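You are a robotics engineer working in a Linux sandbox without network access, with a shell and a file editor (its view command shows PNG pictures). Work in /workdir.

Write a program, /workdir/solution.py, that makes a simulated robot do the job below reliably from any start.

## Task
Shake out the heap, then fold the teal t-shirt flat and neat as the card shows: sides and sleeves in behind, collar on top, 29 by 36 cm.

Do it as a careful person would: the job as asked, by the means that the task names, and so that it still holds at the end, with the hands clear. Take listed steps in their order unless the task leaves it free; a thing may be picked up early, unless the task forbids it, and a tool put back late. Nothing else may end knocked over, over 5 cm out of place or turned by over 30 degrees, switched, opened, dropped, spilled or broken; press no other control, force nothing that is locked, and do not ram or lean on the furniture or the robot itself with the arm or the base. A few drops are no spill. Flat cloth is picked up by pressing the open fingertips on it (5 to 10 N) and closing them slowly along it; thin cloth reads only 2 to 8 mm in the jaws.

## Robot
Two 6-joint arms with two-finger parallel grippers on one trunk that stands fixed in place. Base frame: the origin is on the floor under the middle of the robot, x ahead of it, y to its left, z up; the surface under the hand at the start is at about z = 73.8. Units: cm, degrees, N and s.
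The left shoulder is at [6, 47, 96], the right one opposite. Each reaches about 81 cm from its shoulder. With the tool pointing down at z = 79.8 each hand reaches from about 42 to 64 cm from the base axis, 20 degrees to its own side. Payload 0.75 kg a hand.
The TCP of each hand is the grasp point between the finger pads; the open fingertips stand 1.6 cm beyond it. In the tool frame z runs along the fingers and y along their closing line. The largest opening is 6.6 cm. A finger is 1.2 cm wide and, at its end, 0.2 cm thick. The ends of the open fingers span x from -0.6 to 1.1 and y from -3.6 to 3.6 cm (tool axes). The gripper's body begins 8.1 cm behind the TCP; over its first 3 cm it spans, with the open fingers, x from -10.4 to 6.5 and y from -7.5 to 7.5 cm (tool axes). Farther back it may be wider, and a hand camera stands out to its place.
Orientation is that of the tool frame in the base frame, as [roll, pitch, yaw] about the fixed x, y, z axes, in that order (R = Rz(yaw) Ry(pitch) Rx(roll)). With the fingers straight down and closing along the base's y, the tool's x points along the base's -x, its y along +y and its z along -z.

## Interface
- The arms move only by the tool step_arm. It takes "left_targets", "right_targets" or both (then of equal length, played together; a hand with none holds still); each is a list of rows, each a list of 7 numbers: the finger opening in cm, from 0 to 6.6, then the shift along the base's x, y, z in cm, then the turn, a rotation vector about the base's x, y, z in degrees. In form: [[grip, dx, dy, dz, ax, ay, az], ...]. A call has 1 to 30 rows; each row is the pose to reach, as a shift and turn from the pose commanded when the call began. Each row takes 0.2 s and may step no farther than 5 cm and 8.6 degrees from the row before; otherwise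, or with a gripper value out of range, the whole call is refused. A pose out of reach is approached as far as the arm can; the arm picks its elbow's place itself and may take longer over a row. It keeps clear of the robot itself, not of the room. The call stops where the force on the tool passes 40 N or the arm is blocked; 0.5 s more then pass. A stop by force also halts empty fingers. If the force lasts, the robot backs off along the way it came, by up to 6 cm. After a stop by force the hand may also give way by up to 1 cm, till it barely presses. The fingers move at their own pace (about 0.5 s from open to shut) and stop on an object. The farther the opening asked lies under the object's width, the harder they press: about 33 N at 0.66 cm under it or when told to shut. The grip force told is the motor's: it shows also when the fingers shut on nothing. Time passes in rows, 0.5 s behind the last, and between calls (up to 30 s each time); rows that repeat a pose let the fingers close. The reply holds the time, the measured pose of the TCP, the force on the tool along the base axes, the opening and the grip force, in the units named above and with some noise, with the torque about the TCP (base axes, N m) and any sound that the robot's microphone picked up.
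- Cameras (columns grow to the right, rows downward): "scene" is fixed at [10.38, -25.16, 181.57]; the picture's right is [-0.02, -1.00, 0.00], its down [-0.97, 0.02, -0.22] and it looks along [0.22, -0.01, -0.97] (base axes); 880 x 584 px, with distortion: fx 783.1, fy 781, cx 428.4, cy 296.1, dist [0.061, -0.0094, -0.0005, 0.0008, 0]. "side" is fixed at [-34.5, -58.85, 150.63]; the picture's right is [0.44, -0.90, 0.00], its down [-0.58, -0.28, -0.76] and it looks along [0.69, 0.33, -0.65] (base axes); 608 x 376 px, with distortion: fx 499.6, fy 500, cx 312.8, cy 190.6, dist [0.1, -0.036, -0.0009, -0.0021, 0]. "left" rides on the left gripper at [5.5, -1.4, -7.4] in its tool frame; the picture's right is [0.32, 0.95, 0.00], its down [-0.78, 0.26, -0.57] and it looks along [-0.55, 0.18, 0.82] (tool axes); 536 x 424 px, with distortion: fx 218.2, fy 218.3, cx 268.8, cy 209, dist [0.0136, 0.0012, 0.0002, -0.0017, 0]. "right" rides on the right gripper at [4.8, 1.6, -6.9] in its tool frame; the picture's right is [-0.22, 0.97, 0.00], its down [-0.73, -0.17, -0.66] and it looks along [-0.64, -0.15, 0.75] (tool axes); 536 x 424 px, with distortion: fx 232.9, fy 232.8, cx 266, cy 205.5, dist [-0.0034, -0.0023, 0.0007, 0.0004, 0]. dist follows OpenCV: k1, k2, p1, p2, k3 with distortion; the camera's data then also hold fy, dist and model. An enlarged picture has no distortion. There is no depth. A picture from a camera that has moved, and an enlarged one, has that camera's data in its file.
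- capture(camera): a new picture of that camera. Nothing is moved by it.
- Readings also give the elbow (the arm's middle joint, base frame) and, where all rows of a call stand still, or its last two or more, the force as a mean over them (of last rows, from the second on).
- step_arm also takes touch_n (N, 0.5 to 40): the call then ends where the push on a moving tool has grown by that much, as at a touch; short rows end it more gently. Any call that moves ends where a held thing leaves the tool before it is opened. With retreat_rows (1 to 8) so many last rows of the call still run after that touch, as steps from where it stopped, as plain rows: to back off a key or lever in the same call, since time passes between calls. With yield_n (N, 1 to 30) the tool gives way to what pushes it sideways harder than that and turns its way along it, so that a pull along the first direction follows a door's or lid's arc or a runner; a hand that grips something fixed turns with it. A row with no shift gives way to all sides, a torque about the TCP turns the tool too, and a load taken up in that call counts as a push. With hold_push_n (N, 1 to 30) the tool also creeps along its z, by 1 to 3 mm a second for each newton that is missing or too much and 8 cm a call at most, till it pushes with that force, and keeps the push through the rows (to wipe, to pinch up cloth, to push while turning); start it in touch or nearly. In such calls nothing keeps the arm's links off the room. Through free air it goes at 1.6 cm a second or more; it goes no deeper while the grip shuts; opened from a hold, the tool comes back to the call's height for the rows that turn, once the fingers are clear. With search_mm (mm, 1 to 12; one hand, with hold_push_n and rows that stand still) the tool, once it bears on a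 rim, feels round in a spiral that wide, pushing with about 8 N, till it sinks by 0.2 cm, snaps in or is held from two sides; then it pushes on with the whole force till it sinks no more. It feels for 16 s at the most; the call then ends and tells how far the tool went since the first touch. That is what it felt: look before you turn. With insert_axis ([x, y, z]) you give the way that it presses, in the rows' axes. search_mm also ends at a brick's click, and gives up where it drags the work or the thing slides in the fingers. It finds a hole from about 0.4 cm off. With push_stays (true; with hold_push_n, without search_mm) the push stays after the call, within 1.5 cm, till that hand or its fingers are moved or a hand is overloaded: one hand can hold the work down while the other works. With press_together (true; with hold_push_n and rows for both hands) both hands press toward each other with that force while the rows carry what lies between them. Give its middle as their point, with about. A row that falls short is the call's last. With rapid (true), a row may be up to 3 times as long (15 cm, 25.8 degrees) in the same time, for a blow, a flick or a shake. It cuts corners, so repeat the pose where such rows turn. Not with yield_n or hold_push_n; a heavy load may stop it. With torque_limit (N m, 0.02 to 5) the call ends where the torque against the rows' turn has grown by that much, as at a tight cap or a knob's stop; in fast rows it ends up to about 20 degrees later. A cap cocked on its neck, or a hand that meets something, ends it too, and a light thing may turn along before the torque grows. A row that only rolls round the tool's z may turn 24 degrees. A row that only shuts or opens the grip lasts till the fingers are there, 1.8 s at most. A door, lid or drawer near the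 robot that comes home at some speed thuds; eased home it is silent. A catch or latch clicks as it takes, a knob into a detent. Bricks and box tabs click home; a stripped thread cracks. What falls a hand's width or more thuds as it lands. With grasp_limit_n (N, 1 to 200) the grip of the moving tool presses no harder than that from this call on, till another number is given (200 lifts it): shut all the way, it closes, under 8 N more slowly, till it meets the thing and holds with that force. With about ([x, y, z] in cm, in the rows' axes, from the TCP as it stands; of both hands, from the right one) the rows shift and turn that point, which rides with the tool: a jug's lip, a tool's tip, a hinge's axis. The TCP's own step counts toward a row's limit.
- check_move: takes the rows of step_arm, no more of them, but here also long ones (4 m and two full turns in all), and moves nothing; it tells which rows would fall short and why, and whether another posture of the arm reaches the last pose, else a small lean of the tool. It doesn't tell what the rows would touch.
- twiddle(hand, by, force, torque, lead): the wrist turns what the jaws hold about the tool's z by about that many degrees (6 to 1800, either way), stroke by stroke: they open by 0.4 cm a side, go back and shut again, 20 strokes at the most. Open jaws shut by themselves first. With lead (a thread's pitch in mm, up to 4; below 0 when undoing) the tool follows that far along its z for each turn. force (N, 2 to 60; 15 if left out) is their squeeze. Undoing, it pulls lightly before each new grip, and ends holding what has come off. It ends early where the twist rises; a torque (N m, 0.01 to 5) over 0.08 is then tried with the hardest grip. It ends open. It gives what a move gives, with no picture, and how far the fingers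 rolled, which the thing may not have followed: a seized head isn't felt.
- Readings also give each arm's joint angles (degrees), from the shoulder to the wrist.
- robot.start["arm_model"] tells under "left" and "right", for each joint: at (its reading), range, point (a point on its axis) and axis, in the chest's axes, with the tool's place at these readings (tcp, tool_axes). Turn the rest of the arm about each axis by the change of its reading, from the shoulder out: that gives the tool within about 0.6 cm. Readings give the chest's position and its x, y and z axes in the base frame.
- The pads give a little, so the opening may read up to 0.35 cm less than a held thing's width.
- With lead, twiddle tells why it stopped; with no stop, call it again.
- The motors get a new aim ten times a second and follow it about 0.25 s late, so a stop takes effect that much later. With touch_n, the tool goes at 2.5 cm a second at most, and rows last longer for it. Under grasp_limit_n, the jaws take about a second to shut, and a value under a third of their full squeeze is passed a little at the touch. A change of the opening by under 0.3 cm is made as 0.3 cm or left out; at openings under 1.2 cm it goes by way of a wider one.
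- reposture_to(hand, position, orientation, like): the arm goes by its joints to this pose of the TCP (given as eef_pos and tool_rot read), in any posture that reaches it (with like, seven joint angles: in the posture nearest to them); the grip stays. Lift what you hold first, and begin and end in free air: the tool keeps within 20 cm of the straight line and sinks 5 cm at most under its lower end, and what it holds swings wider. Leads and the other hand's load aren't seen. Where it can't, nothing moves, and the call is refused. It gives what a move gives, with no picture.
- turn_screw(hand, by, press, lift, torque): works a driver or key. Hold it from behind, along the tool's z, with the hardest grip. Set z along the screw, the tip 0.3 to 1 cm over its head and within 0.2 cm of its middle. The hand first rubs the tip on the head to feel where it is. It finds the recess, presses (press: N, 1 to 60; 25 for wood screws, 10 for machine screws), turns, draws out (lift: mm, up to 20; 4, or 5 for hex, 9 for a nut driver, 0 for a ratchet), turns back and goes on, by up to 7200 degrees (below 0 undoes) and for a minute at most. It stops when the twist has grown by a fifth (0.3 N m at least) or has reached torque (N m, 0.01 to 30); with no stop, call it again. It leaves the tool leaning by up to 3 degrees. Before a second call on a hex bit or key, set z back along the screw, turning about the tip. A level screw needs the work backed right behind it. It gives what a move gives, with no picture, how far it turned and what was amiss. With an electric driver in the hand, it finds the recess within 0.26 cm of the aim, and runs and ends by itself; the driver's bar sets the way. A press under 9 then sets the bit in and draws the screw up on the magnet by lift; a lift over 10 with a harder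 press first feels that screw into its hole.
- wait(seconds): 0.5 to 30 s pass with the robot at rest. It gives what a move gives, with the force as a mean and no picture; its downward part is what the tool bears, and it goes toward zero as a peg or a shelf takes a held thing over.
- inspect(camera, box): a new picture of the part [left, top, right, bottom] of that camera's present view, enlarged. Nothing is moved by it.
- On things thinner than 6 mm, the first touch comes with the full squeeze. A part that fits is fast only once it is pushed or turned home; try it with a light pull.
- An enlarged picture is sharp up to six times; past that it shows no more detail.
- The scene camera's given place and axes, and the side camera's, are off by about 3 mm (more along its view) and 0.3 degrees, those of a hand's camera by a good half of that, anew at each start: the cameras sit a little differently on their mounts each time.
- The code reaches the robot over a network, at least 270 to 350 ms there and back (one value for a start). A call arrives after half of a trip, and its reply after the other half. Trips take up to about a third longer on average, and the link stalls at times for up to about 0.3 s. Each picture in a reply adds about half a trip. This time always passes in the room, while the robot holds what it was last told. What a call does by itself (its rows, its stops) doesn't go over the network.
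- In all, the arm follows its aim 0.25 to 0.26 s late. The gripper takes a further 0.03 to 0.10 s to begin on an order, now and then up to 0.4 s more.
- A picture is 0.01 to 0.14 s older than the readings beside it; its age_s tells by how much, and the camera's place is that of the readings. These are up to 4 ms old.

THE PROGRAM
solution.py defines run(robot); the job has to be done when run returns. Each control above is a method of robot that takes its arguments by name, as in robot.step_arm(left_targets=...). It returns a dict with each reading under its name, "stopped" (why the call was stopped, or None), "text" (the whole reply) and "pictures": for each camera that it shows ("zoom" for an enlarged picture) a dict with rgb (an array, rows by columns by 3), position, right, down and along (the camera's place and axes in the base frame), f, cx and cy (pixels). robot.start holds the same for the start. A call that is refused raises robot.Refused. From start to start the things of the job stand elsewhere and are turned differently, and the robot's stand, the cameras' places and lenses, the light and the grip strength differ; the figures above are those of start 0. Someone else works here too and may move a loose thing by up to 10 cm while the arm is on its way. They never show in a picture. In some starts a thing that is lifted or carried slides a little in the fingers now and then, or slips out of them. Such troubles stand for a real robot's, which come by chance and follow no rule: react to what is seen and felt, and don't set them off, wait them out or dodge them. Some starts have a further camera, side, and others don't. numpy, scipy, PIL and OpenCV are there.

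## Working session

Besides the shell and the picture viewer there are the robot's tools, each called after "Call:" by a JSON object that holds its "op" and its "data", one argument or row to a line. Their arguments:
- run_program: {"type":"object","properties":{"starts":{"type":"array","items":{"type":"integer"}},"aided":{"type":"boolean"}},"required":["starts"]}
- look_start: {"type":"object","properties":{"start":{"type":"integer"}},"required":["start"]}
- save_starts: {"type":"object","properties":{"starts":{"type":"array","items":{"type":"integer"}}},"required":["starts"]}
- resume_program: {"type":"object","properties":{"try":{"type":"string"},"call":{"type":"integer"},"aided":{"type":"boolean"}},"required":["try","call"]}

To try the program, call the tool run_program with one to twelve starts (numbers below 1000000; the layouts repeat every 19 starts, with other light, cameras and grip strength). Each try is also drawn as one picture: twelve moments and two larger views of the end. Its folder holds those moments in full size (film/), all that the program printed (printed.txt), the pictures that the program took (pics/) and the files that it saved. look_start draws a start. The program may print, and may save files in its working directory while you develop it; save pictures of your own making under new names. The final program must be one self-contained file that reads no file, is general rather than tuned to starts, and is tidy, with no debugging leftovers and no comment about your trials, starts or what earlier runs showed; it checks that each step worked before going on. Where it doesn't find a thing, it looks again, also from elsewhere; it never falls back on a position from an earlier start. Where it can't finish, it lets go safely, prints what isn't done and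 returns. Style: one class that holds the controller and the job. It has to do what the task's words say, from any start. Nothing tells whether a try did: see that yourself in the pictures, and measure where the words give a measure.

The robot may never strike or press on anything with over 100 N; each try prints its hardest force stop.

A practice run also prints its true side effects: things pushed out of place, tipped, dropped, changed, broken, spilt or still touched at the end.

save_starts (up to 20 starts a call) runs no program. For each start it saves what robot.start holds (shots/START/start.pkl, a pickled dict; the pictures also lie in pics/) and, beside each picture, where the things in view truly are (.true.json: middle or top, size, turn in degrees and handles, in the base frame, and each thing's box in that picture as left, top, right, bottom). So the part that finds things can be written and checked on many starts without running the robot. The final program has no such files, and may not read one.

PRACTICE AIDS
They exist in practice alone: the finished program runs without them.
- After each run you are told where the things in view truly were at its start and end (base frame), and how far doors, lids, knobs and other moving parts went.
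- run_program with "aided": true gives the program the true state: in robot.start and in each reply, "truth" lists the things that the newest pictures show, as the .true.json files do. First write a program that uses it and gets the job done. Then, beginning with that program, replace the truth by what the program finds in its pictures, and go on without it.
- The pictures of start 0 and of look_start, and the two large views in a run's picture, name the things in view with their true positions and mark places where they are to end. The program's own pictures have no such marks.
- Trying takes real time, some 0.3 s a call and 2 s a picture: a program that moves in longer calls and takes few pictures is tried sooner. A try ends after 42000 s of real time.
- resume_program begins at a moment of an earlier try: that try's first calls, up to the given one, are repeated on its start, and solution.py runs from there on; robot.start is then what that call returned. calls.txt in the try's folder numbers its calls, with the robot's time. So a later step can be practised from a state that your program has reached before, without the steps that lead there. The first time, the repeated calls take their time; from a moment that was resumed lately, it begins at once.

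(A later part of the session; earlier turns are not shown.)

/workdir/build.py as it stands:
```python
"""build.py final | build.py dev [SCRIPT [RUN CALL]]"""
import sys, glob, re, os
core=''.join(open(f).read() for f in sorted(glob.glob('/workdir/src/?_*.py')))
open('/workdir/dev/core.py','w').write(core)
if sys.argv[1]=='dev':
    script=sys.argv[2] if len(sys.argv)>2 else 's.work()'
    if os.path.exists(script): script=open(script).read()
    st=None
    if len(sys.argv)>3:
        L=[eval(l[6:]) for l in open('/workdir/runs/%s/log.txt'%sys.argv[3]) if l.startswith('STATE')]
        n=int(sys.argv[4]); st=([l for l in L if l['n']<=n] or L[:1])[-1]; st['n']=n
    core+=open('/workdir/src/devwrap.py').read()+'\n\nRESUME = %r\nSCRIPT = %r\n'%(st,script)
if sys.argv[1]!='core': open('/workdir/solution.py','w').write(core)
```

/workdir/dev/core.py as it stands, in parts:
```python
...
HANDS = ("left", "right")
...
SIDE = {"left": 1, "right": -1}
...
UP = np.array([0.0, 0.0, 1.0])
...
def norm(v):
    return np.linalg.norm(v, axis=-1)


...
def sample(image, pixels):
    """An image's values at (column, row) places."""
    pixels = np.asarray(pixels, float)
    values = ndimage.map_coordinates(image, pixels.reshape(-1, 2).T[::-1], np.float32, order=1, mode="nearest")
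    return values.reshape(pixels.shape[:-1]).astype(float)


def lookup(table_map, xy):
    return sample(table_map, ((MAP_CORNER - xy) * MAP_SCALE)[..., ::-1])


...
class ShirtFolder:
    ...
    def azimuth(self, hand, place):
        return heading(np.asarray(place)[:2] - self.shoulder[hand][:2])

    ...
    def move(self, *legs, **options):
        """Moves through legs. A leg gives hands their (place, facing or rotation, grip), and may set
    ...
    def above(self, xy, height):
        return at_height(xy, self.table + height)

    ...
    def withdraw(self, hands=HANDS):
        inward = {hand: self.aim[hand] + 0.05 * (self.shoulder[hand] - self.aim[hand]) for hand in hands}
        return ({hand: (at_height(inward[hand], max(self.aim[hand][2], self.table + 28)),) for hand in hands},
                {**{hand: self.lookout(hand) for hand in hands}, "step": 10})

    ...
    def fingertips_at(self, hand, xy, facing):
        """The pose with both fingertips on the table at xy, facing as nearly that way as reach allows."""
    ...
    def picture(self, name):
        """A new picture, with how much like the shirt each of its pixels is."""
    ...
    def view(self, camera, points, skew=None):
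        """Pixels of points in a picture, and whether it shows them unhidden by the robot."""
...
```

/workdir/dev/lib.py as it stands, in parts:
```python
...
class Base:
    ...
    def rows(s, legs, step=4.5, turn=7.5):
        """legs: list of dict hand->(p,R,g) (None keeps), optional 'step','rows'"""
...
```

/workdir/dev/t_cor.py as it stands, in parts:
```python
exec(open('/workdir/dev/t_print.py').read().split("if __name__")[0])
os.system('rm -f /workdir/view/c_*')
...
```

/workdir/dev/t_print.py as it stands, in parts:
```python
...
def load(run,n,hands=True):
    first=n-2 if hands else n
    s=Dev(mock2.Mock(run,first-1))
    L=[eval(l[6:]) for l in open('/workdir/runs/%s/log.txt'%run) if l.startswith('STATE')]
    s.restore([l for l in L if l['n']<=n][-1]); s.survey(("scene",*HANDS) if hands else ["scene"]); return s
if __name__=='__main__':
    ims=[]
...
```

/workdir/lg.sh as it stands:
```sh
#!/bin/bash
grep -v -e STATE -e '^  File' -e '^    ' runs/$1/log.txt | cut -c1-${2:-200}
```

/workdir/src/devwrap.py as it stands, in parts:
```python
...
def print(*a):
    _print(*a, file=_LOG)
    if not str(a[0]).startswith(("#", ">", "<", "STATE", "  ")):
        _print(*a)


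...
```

View /workdir/view/a.png

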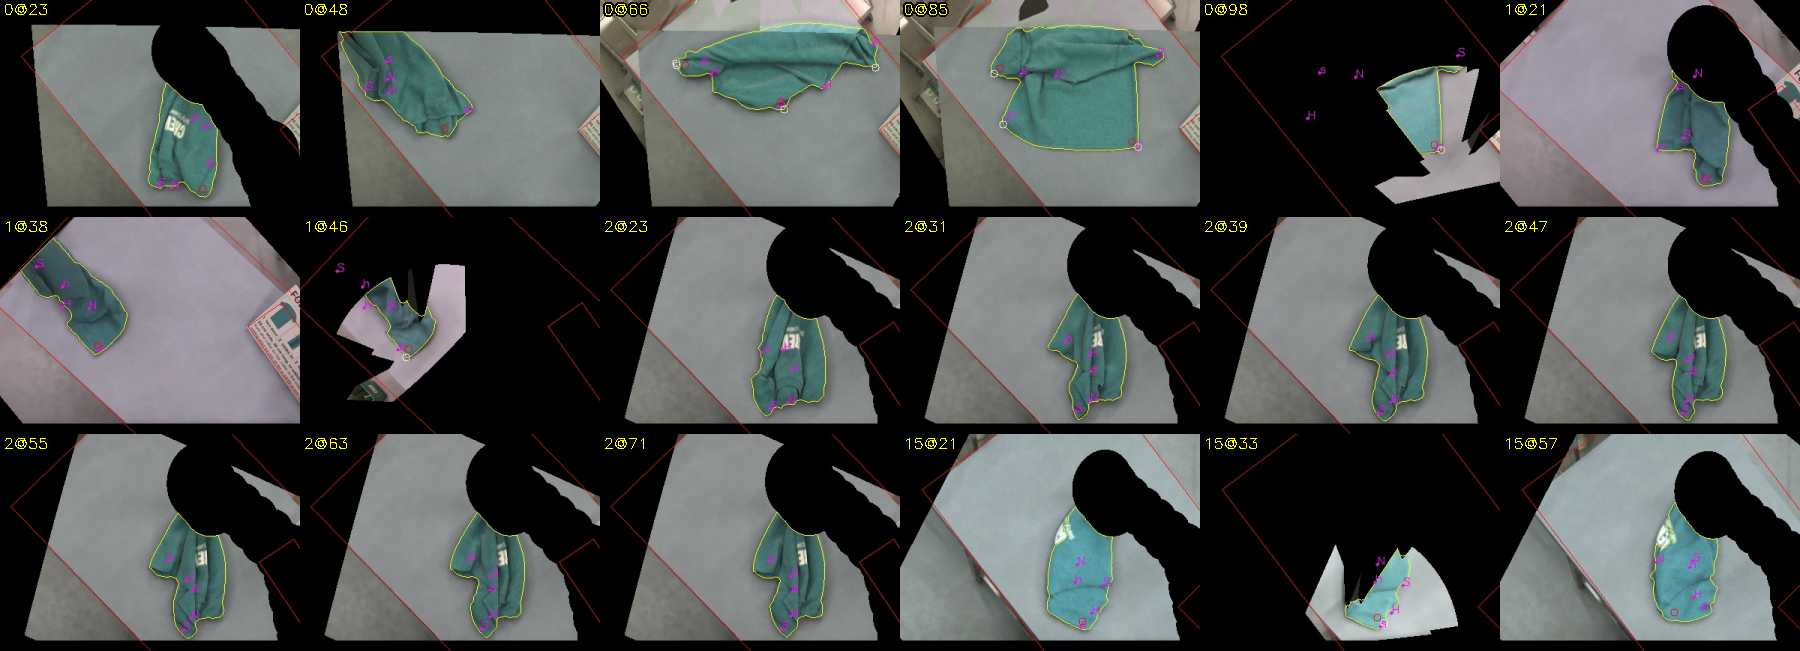

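```bash
cd /workdir && ./lg.sh 033_start15 200 | awk '/^#21/,/^#48/' | grep -v -e TRUTH -e '^#[0-9]* right' -e '^#[0-9]* left'; ./lg.sh 033_start15 200 | awk '/^#146/,/^#156/' | grep -v -e TRUTH -e '^#[0-9]* right' -e '^#[0-9]* left'| sed 's/| r .*//'; ./lg.sh 033_start37 230 | tail -9; ./lg.sh 033_start35 230 | tail -9 | grep -e corner; cat runs/033_*/log.txt | grep '!!' | sed 's/.*!! //; s/[0-9.]\+/N/g' | cut -c1-150 | sort | uniq -c | sort -rn | head -20
```

```text
#21 scene 10/738
< find_tip [24.75, -13.25]
< find_tip [24.75, -13.25]
> pinch {'left': [[27.55, -13.21], -6]}
#22 step_arm 96/834 t=39.7 | l [26.6 -12.6 80.7] e[-0.1 0.3 0.6] F[-0.6 -0.3 1.0] w4.00 g0
< offset_seen [-0.8, -1.0]
#24 step_arm 30/873 t=41.5 | l [26.6 -12.5 80.5] e[0.7 1.4 3.4] F[1.6 0.1 0.6] w4.00 g0 !! left hand out of reach, approached as far as the arm can: row 1 (row 1: the arm would meet the robot's body; 
#25 step_arm 27/900 t=42.7 | l [26.6 -12.5 80.5] e[0.7 1.4 3.4] F[0.2 -0.5 1.0] w4.00 g0 !! left hand out of reach, approached as far as the arm can: row 1 (row 1: the arm would meet the robot's body;
#26 step_arm 24/924 t=43.8 | l [26.5 -12.6 80.1] e[0.6 1.3 -0.4] F[-0.3 5.1 1.1] w4.00 g0 !! left hand out of reach, approached as far as the arm can: row 1 (row 1: the arm would meet the robot's body
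#27 step_arm 27/951 t=45.1 | l [25.9 -14.1 80.2] e[0.1 -0.1 -0.3] F[-1.6 5.1 0.3] w4.00 g0 !! left hand out of reach, approached as far as the arm can: row 2 (row 2: the arm would meet the robot's bod
#28 step_arm 21/972 t=46.1 | l [25.9 -14.1 80.2] e[0.1 -0.1 -0.3] F[0.4 -2.9 0.1] w4.00 g0
#29 step_arm 45/1018 t=48.4 | l [25.9 -14.1 80.2] e[0.0 0.0 0.0] F[-0.8 0.5 -0.6] w0.00 g25 !! left hand out of reach, approached as far as the arm can: row 7 (row 7: the arm would meet the robot's bo
#30 step_arm 25/1043 t=49.6 | l [25.9 -14.1 80.2] e[0.0 0.0 0.0] F[0.3 -0.5 0.6] w0.00 g26
#31 step_arm 31/1074 t=51.1 | l [25.9 -13.6 83.2] e[-0.1 0.5 -2.0] F[0.2 0.3 -1.9] w0.00 g26
> look_closely left [27.55, -13.21]
#32 step_arm 51/1125 t=53.6 | l [22.9 -1.4 93.0] e[-0.2 -0.5 -0.7] F[1.5 -3.9 -0.3] w6.61 g0
< corner [27.0, -13.8]
#34 step_arm 78/1211 t=57.6 | l [27.8 -11.6 84.8] e[-0.1 -0.1 0.6] F[-0.6 -0.5 1.3] w4.68 g0
< offset_seen [-1.4, -1.8]
#36 step_arm 40/1264 t=59.8 | l [26.4 -13.3 81.3] e[-0.1 0.0 0.1] F[-0.1 -1.8 0.7] w4.68 g0
#37 step_arm 49/1313 t=62.2 | l [27.4 -13.2 79.8] e[0.9 0.1 -1.6] F[-0.5 5.1 0.9] w4.68 g0 !! left hand out of reach, approached as far as the arm can: row 7 (row 7: joint 2 at its end (1 is at the sh
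#38 step_arm 22/1335 t=63.2 | l [26.9 -13.1 79.7] e[0.4 0.2 -1.6] F[-0.6 2.0 -0.3] w4.68 g0
#39 step_arm 81/1416 t=66.6 | l [26.9 -13.3 80.5] e[0.0 -0.2 0.8] F[-0.6 3.8 -1.2] w0.00 g26
#40 step_arm 39/1455 t=68.1 | l [26.9 -13.2 84.1] e[0.0 0.0 -1.4] F[-0.1 0.6 -2.2] w0.00 g26
> look_closely left [28.8, -11.61]
#41 step_arm 62/1517 t=70.8 | l [24.2 -0.0 93.5] e[0.1 -0.5 0.1] F[1.3 -4.0 0.2] w6.59 g0
< corner [27.8, -14.0]
#43 step_arm 79/1604 t=74.9 | l [28.4 -11.8 85.1] e[0.1 -0.3 1.2] F[0.0 -0.8 0.9] w5.38 g0
< offset_seen [-1.4, -1.8]
#45 step_arm 36/1649 t=76.9 | l [26.7 -13.6 81.9] e[-0.3 -0.2 1.0] F[-0.5 1.0 0.9] w5.38 g0
#46 step_arm 52/1701 t=79.4 | l [28.3 -13.2 79.9] e[1.3 0.2 -2.0] F[-1.0 5.1 0.9] w5.38 g0 !! left hand out of reach, approached as far as the arm can: row 8 (row 8: joint 2 at its end (1 is at the sh
#47 step_arm 29/1730 t=80.7 | l [27.8 -13.2 79.4] e[0.9 0.1 -0.5] F[-0.2 -2.0 0.6] w5.38 g0 !! left hand out of reach, approached as far as the arm can: row 1 (row 1: the arm would meet the robot's bo
#48 step_arm 32/1762 t=81.9 | l [27.0 -13.4 79.3] e[0.0 -0.0 -0.6] F[-0.6 2.0 0.0] w5.38 g0 !! left hand out of reach, approached as far as the arm can: row 2 (row 2: the arm would meet the robot's bo
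#146 step_arm 2/4818 t=301.0 | l [61.8 16.5 79.4] e[-0.5 -0.0 -0.7] F[-0.1 0.3 1.3] w3.49 g0 
< offset_seen [0.2, -4.0]
< offset_seen [0.2, 0.0]
#149 step_arm 10/4829 t=303.7 | l [61.5 12.6 75.9] e[-1.0 0.0 -1.2] F[-5.0 2.5 0.9] w3.49 g0 
#150 step_arm 21/4850 t=305.0 | l [62.6 12.2 76.1] e[0.1 -0.4 0.2] F[-4.9 2.6 2.2] w3.49 g0 
#151 step_arm 21/4871 t=306.3 | l [62.7 12.2 76.1] e[0.2 -0.3 0.2] F[-1.2 1.3 1.5] w3.49 g0 
#152 step_arm 17/4887 t=307.4 | l [62.5 12.5 75.9] e[0.0 -0.0 -0.0] F[-6.9 2.6 2.3] w3.49 g0 
#153 step_arm 59/4946 t=311.5 | l [62.5 12.5 75.6] e[-0.0 0.0 -0.3] F[-0.4 0.7 5.3] w0.00 g26 
#154 step_arm 20/4966 t=312.9 | l [62.0 12.7 78.0] e[-0.4 0.2 -2.6] F[3.3 -1.4 -1.4] w0.00 g26 
> look_closely left [62.47, 15.49]
#155 step_arm 23/4989 t=315.4 | l [51.4 21.8 88.3] e[0.3 -0.1 -1.5] F[4.3 -1.9 -0.7] w6.59 g0
< offset_seen [0.0, 0.8]
#69 right 10/2709
< offset_seen [-0.6, 1.4]
#70 step_arm 32/2741 t=141.1 | l [52.7 -0.2 76.0] e[-0.1 0.1 0.0] F[-0.9 -0.8 0.7] w3.99 g0 | r [24.7 -2.5 75.8] e[-0.4 -0.7 -0.5] F[-1.3 -2.0 3.2] w4.00 g0
#71 step_arm 76/2817 t=143.5 | l [53.2 -0.8 75.1] e[0.4 -0.4 -0.9] F[-4.0 3.0 4.5] w3.99 g0 | r [25.2 -1.7 75.5] e[0.1 0.1 -0.2] F[-0.8 -3.1 6.8] w4.00 g0
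#72 step_arm 111/2928 t=147.5 | l [53.3 -1.0 75.1] e[0.1 -0.2 0.0] F[-2.3 1.7 2.4] w1.33 g1 | r [25.4 -1.4 75.5] e[0.1 0.3 0.0] F[-0.9 -0.5 6.5] w1.43 g2 !! stopped in row 6 (right hand): the held thing left the tool; the commande
SET 148 stopped in row 6 (right hand): the held thing left the tool; the comma ['hold_hem', 'change_hands', 'pinch_both', 'pinch', 'shut', 'shut']
#73 scene 10/2938
   TRUTH [[26.8, -18.9, 74.8], [61.4, -21.0, 74.0], [54.8, -2.7, 75.6], [25.5, -1.0, 74.7]] neck [34.3, -20.5, 78.8] open 0.22 top 81.5
< corner [51.0, 1.8]
< corner [53.2, -16.0]
< corner [51.0, 1.8]
< corner [68.2, -40.8]
SET 182 the shirt's corners lie out of reach ['hold_hem', 'pinch_both']
     15 left hand out of reach, approached as far as the arm can: row N (row N: the arm would meet the robot's body; short by N cm and N degrees)
     14 left hand out of reach, approached as far as the arm can: row N (row N: joint N at its end (N is at the shoulder); short by N cm and N degrees)
      7 right hand out of reach, approached as far as the arm can: row N (row N: joint N at its end (N is at the shoulder); short by N cm and N degrees)
      4 stopped in row N (right hand): the force on the tool passed its limit at N N (the readings are from after the stop); the commanded pose is now the mea
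      1 stopped in row N (right hand): the held thing left the tool; the commanded pose is now the measured one
      1 stopped in row N (right hand): the force on the tool passed its limit at N N (the readings are from after the stop) (hand on the other arm); the comma
      1 left hand out of reach, approached as far as the arm can: row N (row N: the arm is stretched; short by N cm and N degrees)
      1 left hand out of reach, approached as far as the arm can: row N (row N: joint N at its end (N is at the shoulder); short by N cm and N degrees) right 
```

```bash
cd /workdir && cat dev/pinches.py | head -30; sed -n 88,92p runs/033_start0/calls.txt | cut -c1-200
```

```text
import sys,glob,re
for d in sorted(glob.glob('/workdir/runs/%s_start*'%sys.argv[1]),key=lambda d:int(d.split('start')[-1])):
    L=open(d+'/log.txt').read().split('\n'); out=[]
    for i,l in enumerate(L):
        if l.startswith(('> pinch','> scoop')):
            C=[x for x in L[i+1:] if 'step_arm' in x]
            hands=[h[0] for h in ('left','right') if h in l or 'scoop' in l]
            g=lambda c,h: re.search(r'\| %s \[\S+ \S+ (\S+)\].*?F\[\S+ \S+ (\S+)\] w(\S+) g(\d+)'%h,c)
            k=next((j for j,c in enumerate(C) if g(c,hands[0]) and float(g(c,hands[0])[3])<1.4),None)
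            if k is None or k+1>=len(C): continue
            t=lambda c: float(re.search(r't=(\S+)',c)[1])
            out.append(' '.join('%s[F%.0f %s>%s g%s]'%(h,float(g(C[k-1],h)[2]),g(C[k],h)[3][1:],g(C[k+1],h)[3][1:],g(C[k+1],h)[4]) for h in hands if g(C[k+1],h))+' %.0fs'%(t(C[k])-t(C[k-1])))
    print(d.split('start')[-1],' | '.join(out))
88 168.9 s capture
89 170.7 s step_arm
90 173.1 s step_arm
91 177.4 s step_arm
92 179.0 s step_arm
```

```bash
cd /workdir && cat > /tmp/t.py <<'E'
exec(open('/workdir/dev/t_print.py').read().split("if __name__")[0])
ims=[]
for run,n,h,m,hand,xy in (('033_start15',145,1,147,'left',(62.47,15.49)),('033_start1',38,0,40,'right',(46.7,14.2)),('033_start37',66,1,69,'right',(25.7,-3.2))):
    L=[eval(l[6:]) for l in open('/workdir/runs/%s/log.txt'%run) if l.startswith('STATE')]; n=[l['n'] for l in L if l['n']<=m][-1]
    s=load(run,n,h); rd,_,_,cam=mock2.cap('/workdir/runs/%s/cap_%03d_%s.pkl'%(run,m,hand)); s.reading=rd; s.robot.caps=['/workdir/runs/%s/cap_%03d_%s.pkl'%(run,m,hand)]
    c=s.picture(hand); near=np.array(xy)-np.moveaxis(np.mgrid[-10:10:.08,-10:10:.08],0,-1)
    px,seen=s.view(c,s.above(near,.5),np.zeros(3)); a=cv2.remap(c['rgb'],px.astype(np.float32),None,1)[...,::-1].copy(); a[~seen]//=3
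    t=(sample(c['teal'],px)*255).astype(np.uint8)[...,None].repeat(3,2); t[~seen]=(90,0,0)
    cv2.drawContours(a,cv2.findContours((lookup(s.shirt,near)>.5).astype(np.uint8),1,1)[0],-1,(0,255,255),1)
    ims.append(np.hstack([cv2.resize(c['rgb'][...,::-1],(316,250)),a,t]))
cv2.imwrite('/workdir/view/a.png',np.vstack(ims))
E
python3 /tmp/t.py; cat runs/033_*/log.txt | grep '^< offset' | python3 -c "
import sys,numpy as np
v=np.array([eval(l[14:]) for l in sys.stdin]); n=np.linalg.norm(v,axis=1); print(len(n),np.percentile(n,[50,75,90,95,99]).round(1),np.sort(n)[-8:].round(1))"
```

```text
143 [0.7 1.  1.8 2.3 3.4] [2.3 2.3 2.3 2.5 2.7 3.2 3.6 4. ]
```

View /workdir/view/a.png

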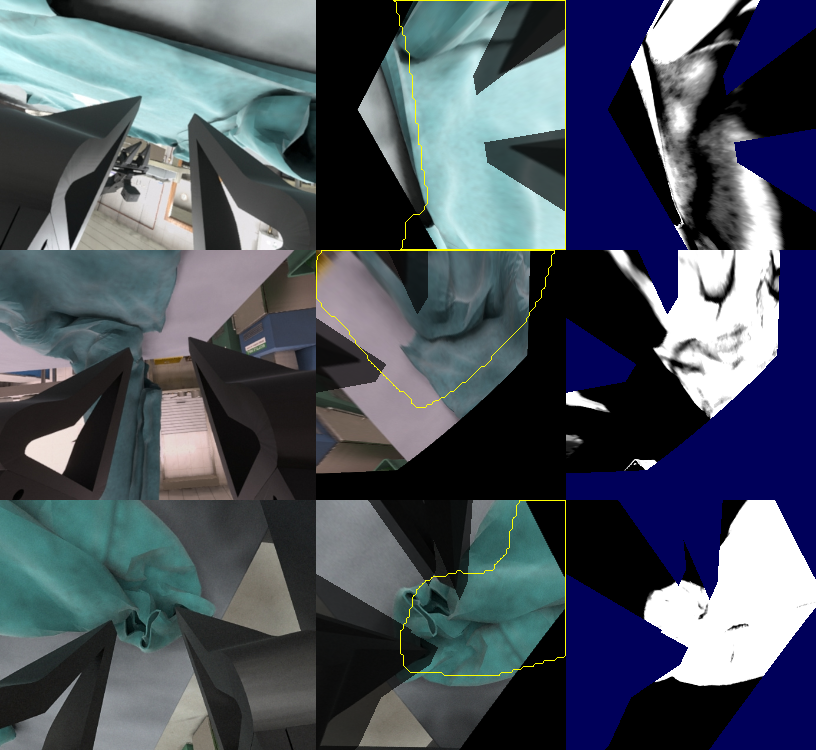

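```bash
cd /workdir && python3 - <<'E'
import glob,re
for d in sorted(glob.glob('runs/033_*')):
    out=[]
    for h in 'lr':
        seq=[]
        for l in open(d+'/log.txt'):
            m=re.search(r'\| %s \[.*?\] w(\S+) g(\d+)'%h,l)
            if not m: continue
            w,g=float(m[1]),int(m[2])
            if w<1.3: seq.append((w,g))
            else:
                if len(seq)>1 and seq[1][1]<18: out.append(h+':'+' '.join('%.2f/%d'%x for x in seq[:7]))
                seq=[]
    print(d[9:],' | '.join(out))
E
cat > dev/s2.py <<'E'
s.move(*s.withdraw())
for hand in HANDS:
    for y in range(-26, 7, 4):
        y = y * SIDE[hand]
        xs = list(range(44, 19, -1)); rows = []
        for x in xs:
            xy = np.array([x, y], float); p, R = s.fingertips_at(hand, xy, s.azimuth(hand, xy))
            rows.append([4.0, *map(float, p - 0.5 * UP - s.aim[hand]), *map(float, (R * s.turn[hand].inv()).as_rotvec(degrees=True))])
        t = s.robot.check_move(**{hand + "_targets": rows})["text"]
        print("  ", hand, y, t.replace("\n", " ")[:1500])
E
python3 build.py dev dev/s2.py
```

```text
start0 l:0.75/9 0.65/6 0.60/14 0.53/33 0.50/33 0.50/33 0.53/33 | r:0.70/13 0.70/13 0.70/13 0.70/13 0.70/14 0.70/13 0.70/13
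start1 r:0.68/6 0.65/5 0.55/13 0.53/24 0.51/24 0.49/24 0.49/24
start12 l:0.44/3 0.42/3 0.34/11 0.30/22 0.30/22 0.29/22 0.29/22 | l:0.65/5 0.51/2 0.42/11 0.40/22 0.38/22 0.38/22 | l:0.72/5 0.61/2 0.47/12 0.44/22 0.44/22 0.42/22 0.42/22 | r:0.72/6 0.67/4 0.59/12 0.53/22 0.53/22 0.51/22 0.51/22 | r:0.55/5 0.51/5 0.46/12 0.42/22 0.36/22 0.34/22 | r:0.82/8 0.72/6 0.63/18 0.63/18 0.63/18 0.63/17 0.63/17 | r:0.72/6 0.55/3 0.42/10 0.38/22 0.40/22 0.36/22 0.36/22
start13 l:0.64/9 0.62/9 0.59/13 0.53/33 0.45/33 0.45/33 | l:0.48/4 0.48/3 0.39/14 0.34/33 0.34/33 0.34/33 0.34/33 | r:0.45/6 0.45/6 0.42/15 0.36/33 0.36/33 0.34/34 0.34/33 | r:0.70/14 0.67/14 0.67/13 0.67/14 0.67/14 0.67/13 0.62/11
start15 r:0.49/9 0.49/9 0.43/14 0.40/33 0.40/33 0.38/33 0.38/33 | r:0.52/5 0.49/4 0.41/13 0.38/33 0.38/33 0.36/33 0.36/32 | r:0.49/6 0.43/4 0.38/15 0.32/33 0.32/33 0.32/33 0.32/33
start2 
start3 l:0.65/5 0.61/3 0.49/14 0.46/33 0.46/33 0.42/33 0.42/33 | r:0.49/10 0.49/9 0.46/14 0.38/33 0.38/34 0.38/33 0.38/34 | r:0.46/4 0.42/4 0.34/14 0.30/33 0.30/33 0.30/33 0.30/33 | r:0.84/9 0.68/5 0.57/14 0.49/33 0.49/33 0.46/33 0.46/33 | r:0.72/6 0.65/6 0.57/13 0.49/33 0.49/33 0.46/33 0.46/34 | r:0.80/14 0.68/10 0.65/14 0.53/33 0.57/33 0.49/33 0.49/33
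start35 r:0.68/14 0.65/14 0.65/14 0.65/14 0.65/14 0.65/14 0.65/14 | r:0.65/6 0.61/5 0.54/14 0.48/33 0.48/33 0.44/32 0.44/33
start37 l:0.40/5 0.39/5 0.34/13 0.32/25 0.32/25 0.32/25 0.32/25 | r:0.61/8 0.60/8 0.55/14 0.51/25 0.51/24 0.51/25 0.49/25
start5 l:0.59/3 0.57/2 0.48/13 0.43/21 0.43/20 0.43/21 0.43/21 | l:0.49/4 0.43/3 0.36/13 0.34/21 0.34/21 0.34/22 0.34/21 | l:0.49/5 0.48/5 0.42/14 0.39/21 0.39/22 0.35/21 0.35/21 | r:0.71/7 0.64/5 0.55/13 0.50/21 0.50/21 0.49/21 0.49/21 | r:0.76/5 0.57/2 0.41/13 0.38/21 0.38/21 0.35/22 0.35/21 | r:0.69/7 0.63/5 0.56/13 0.53/21 0.53/21 0.50/21 0.50/20 | r:0.73/9 0.63/6 0.59/11 0.55/22 0.55/21 0.52/21 0.52/21
start7 r:0.52/5 0.52/4 0.37/13 0.30/33 0.30/32 0.30/33 0.30/33 | r:0.52/9 0.48/8 0.44/13 0.37/33 0.37/33 0.37/33 0.37/33 | r:0.44/4 0.41/4 0.37/13 0.30/33 0.30/33 0.30/33 0.30/34
start9 l:0.47/6 0.47/6 0.40/14 0.35/33 0.30/33 0.30/32 | l:0.75/12 0.72/11 0.72/12 0.72/11 0.72/11 0.72/12 0.72/12 | l:0.70/10 0.70/10 0.70/10 0.70/10 0.70/10 0.70/10 0.68/10 | r:0.80/11 0.80/10 0.80/10 0.80/11 0.80/10 0.80/10 0.80/11 | r:0.42/4 0.40/4 0.35/14 0.30/33 0.28/33 0.28/33 | r:0.55/5 0.53/4 0.45/15 0.40/34 0.40/33 0.40/33 0.40/33 | r:0.40/8 0.33/6 0.30/14 0.28/33 0.28/33 0.25/33 0.25/33
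```

Call:
{"op": "run_program", "data": {
  "starts": [15],
  "aided": true
}}

```text
start 15: the program ran to its end; ended at 9 s after 19 calls; force stops 0; side effects: none; picture: runs/034_start15/film.png
truly, at the start (base frame, cm): teal t-shirt middle [36.5, -8.0, 78.5], its own corners (two of the hem, then the upper outer ends) [[30.1, -1.2, 74.5], [38.7, -7.7, 74.3], [21.7, -9.6, 75.3], [36.9, 1.1, 74.2]], the middle of its top edge [40.8, -18.6, 74.6], 12% lying open
truly, at the end (base frame, cm): teal t-shirt middle [36.5, -8.0, 78.5], its own corners (two of the hem, then the upper outer ends) [[30.1, -1.2, 74.5], [38.7, -7.7, 74.3], [21.7, -9.6, 75.3], [36.9, 1.1, 74.2]], the middle of its top edge [40.8, -18.6, 74.6], 12% lying open
```

```bash
cd /workdir && grep -e '^   left' -e '^   right' runs/034_start15/log.txt | sed 's/short by [0-9.]* cm and [0-9.]* degrees//g; s/(1 is at the shoulder)//g' | cut -c1-330
```

```text
   left -26 left hand would fall short: row 1, 2, 3, 4, 5, 6, 7, 8, 9, 10, 11, 12, 13, 14, 15, 16, 17, 18, 19, 20, 21, 22, 23, 24, 25 (row 1: joint 2 at its end ; ; no clear posture reaches the last pose from here)
   left -22 left hand would fall short: row 1, 2, 3, 4, 5, 6, 7, 8, 9, 10, 11, 12, 13, 14, 18, 19, 20, 21, 22, 23, 24, 25 (row 1: joint 2 at its end ; ; no clear posture reaches the last pose from here)
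   left -18 left hand would fall short: row 1, 2, 3, 4, 5, 19, 20, 21, 22, 23, 24, 25 (row 1: joint 2 at its end ; ; no clear posture reaches the last pose from here)
   left -14 left hand would fall short: row 19, 20, 21, 22, 23, 24, 25 (row 19: the arm would meet the robot's body; ; no clear posture reaches the last pose from here)
   left -10 left hand would fall short: row 20, 21, 22, 23, 24, 25 (row 20: the arm would meet the robot's body; ; no clear posture reaches the last pose from here)
   left -6 left hand would fall short: row 21, 22, 23, 24, 25 (row 21: the arm would meet the robot's body; ; no clear posture reaches the last pose from here)
   left -2 left hand would fall short: row 21, 22, 23, 24, 25 (row 21: the arm would meet the robot's body; ; no clear posture reaches the last pose from here)
   left 2 left hand would fall short: row 21, 22, 23, 24, 25 (row 21: the arm would meet the robot's body; ; no clear posture reaches the last pose from here)
   left 6 left hand would fall short: row 21, 22, 23, 24, 25 (row 21: the arm would meet the robot's body; ; no clear posture reaches the last pose from here)
   right 26 right hand would fall short: row 1, 2, 3, 4, 5, 6, 7, 8, 9, 10, 11, 12, 13, 14, 15, 16, 17, 18, 19, 20, 21, 22, 23, 24, 25 (row 1: joint 2 at its end ; ; no clear posture reaches the last pose from here)
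   right 22 right hand would fall short: row 1, 2, 3, 4, 5, 6, 7, 8, 9, 10, 11, 12, 13, 14, 15, 18, 19, 20, 21, 22, 23, 24, 25 (row 1: joint 2 at its end ; ; no clear posture reaches the last pose from here)
   right 18 right hand would fall short: row 1, 2, 3, 4, 5, 19, 20, 21, 22, 23, 24, 25 (row 1: joint 2 at its end ; ; no clear posture reaches the last pose from here)
   right 14 right hand would fall short: row 19, 20, 21, 22, 23, 24, 25 (row 19: the arm would meet the robot's body; ; no clear posture reaches the last pose from here)
   right 10 right hand would fall short: row 20, 21, 22, 23, 24, 25 (row 20: the arm would meet the robot's body; ; no clear posture reaches the last pose from here)
   right 6 right hand would fall short: row 21, 22, 23, 24, 25 (row 21: the arm would meet the robot's body; ; no clear posture reaches the last pose from here)
   right 2 right hand would fall short: row 21, 22, 23, 24, 25 (row 21: the arm would meet the robot's body; ; no clear posture reaches the last pose from here)
   right -2 right hand would fall short: row 21, 22, 23, 24, 25 (row 21: the arm would meet the robot's body; ; no clear posture reaches the last pose from here)
   right -6 right hand would fall short: row 21, 22, 23, 24, 25 (row 21: the arm would meet the robot's body; ; no clear posture reaches the last pose from here)
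```

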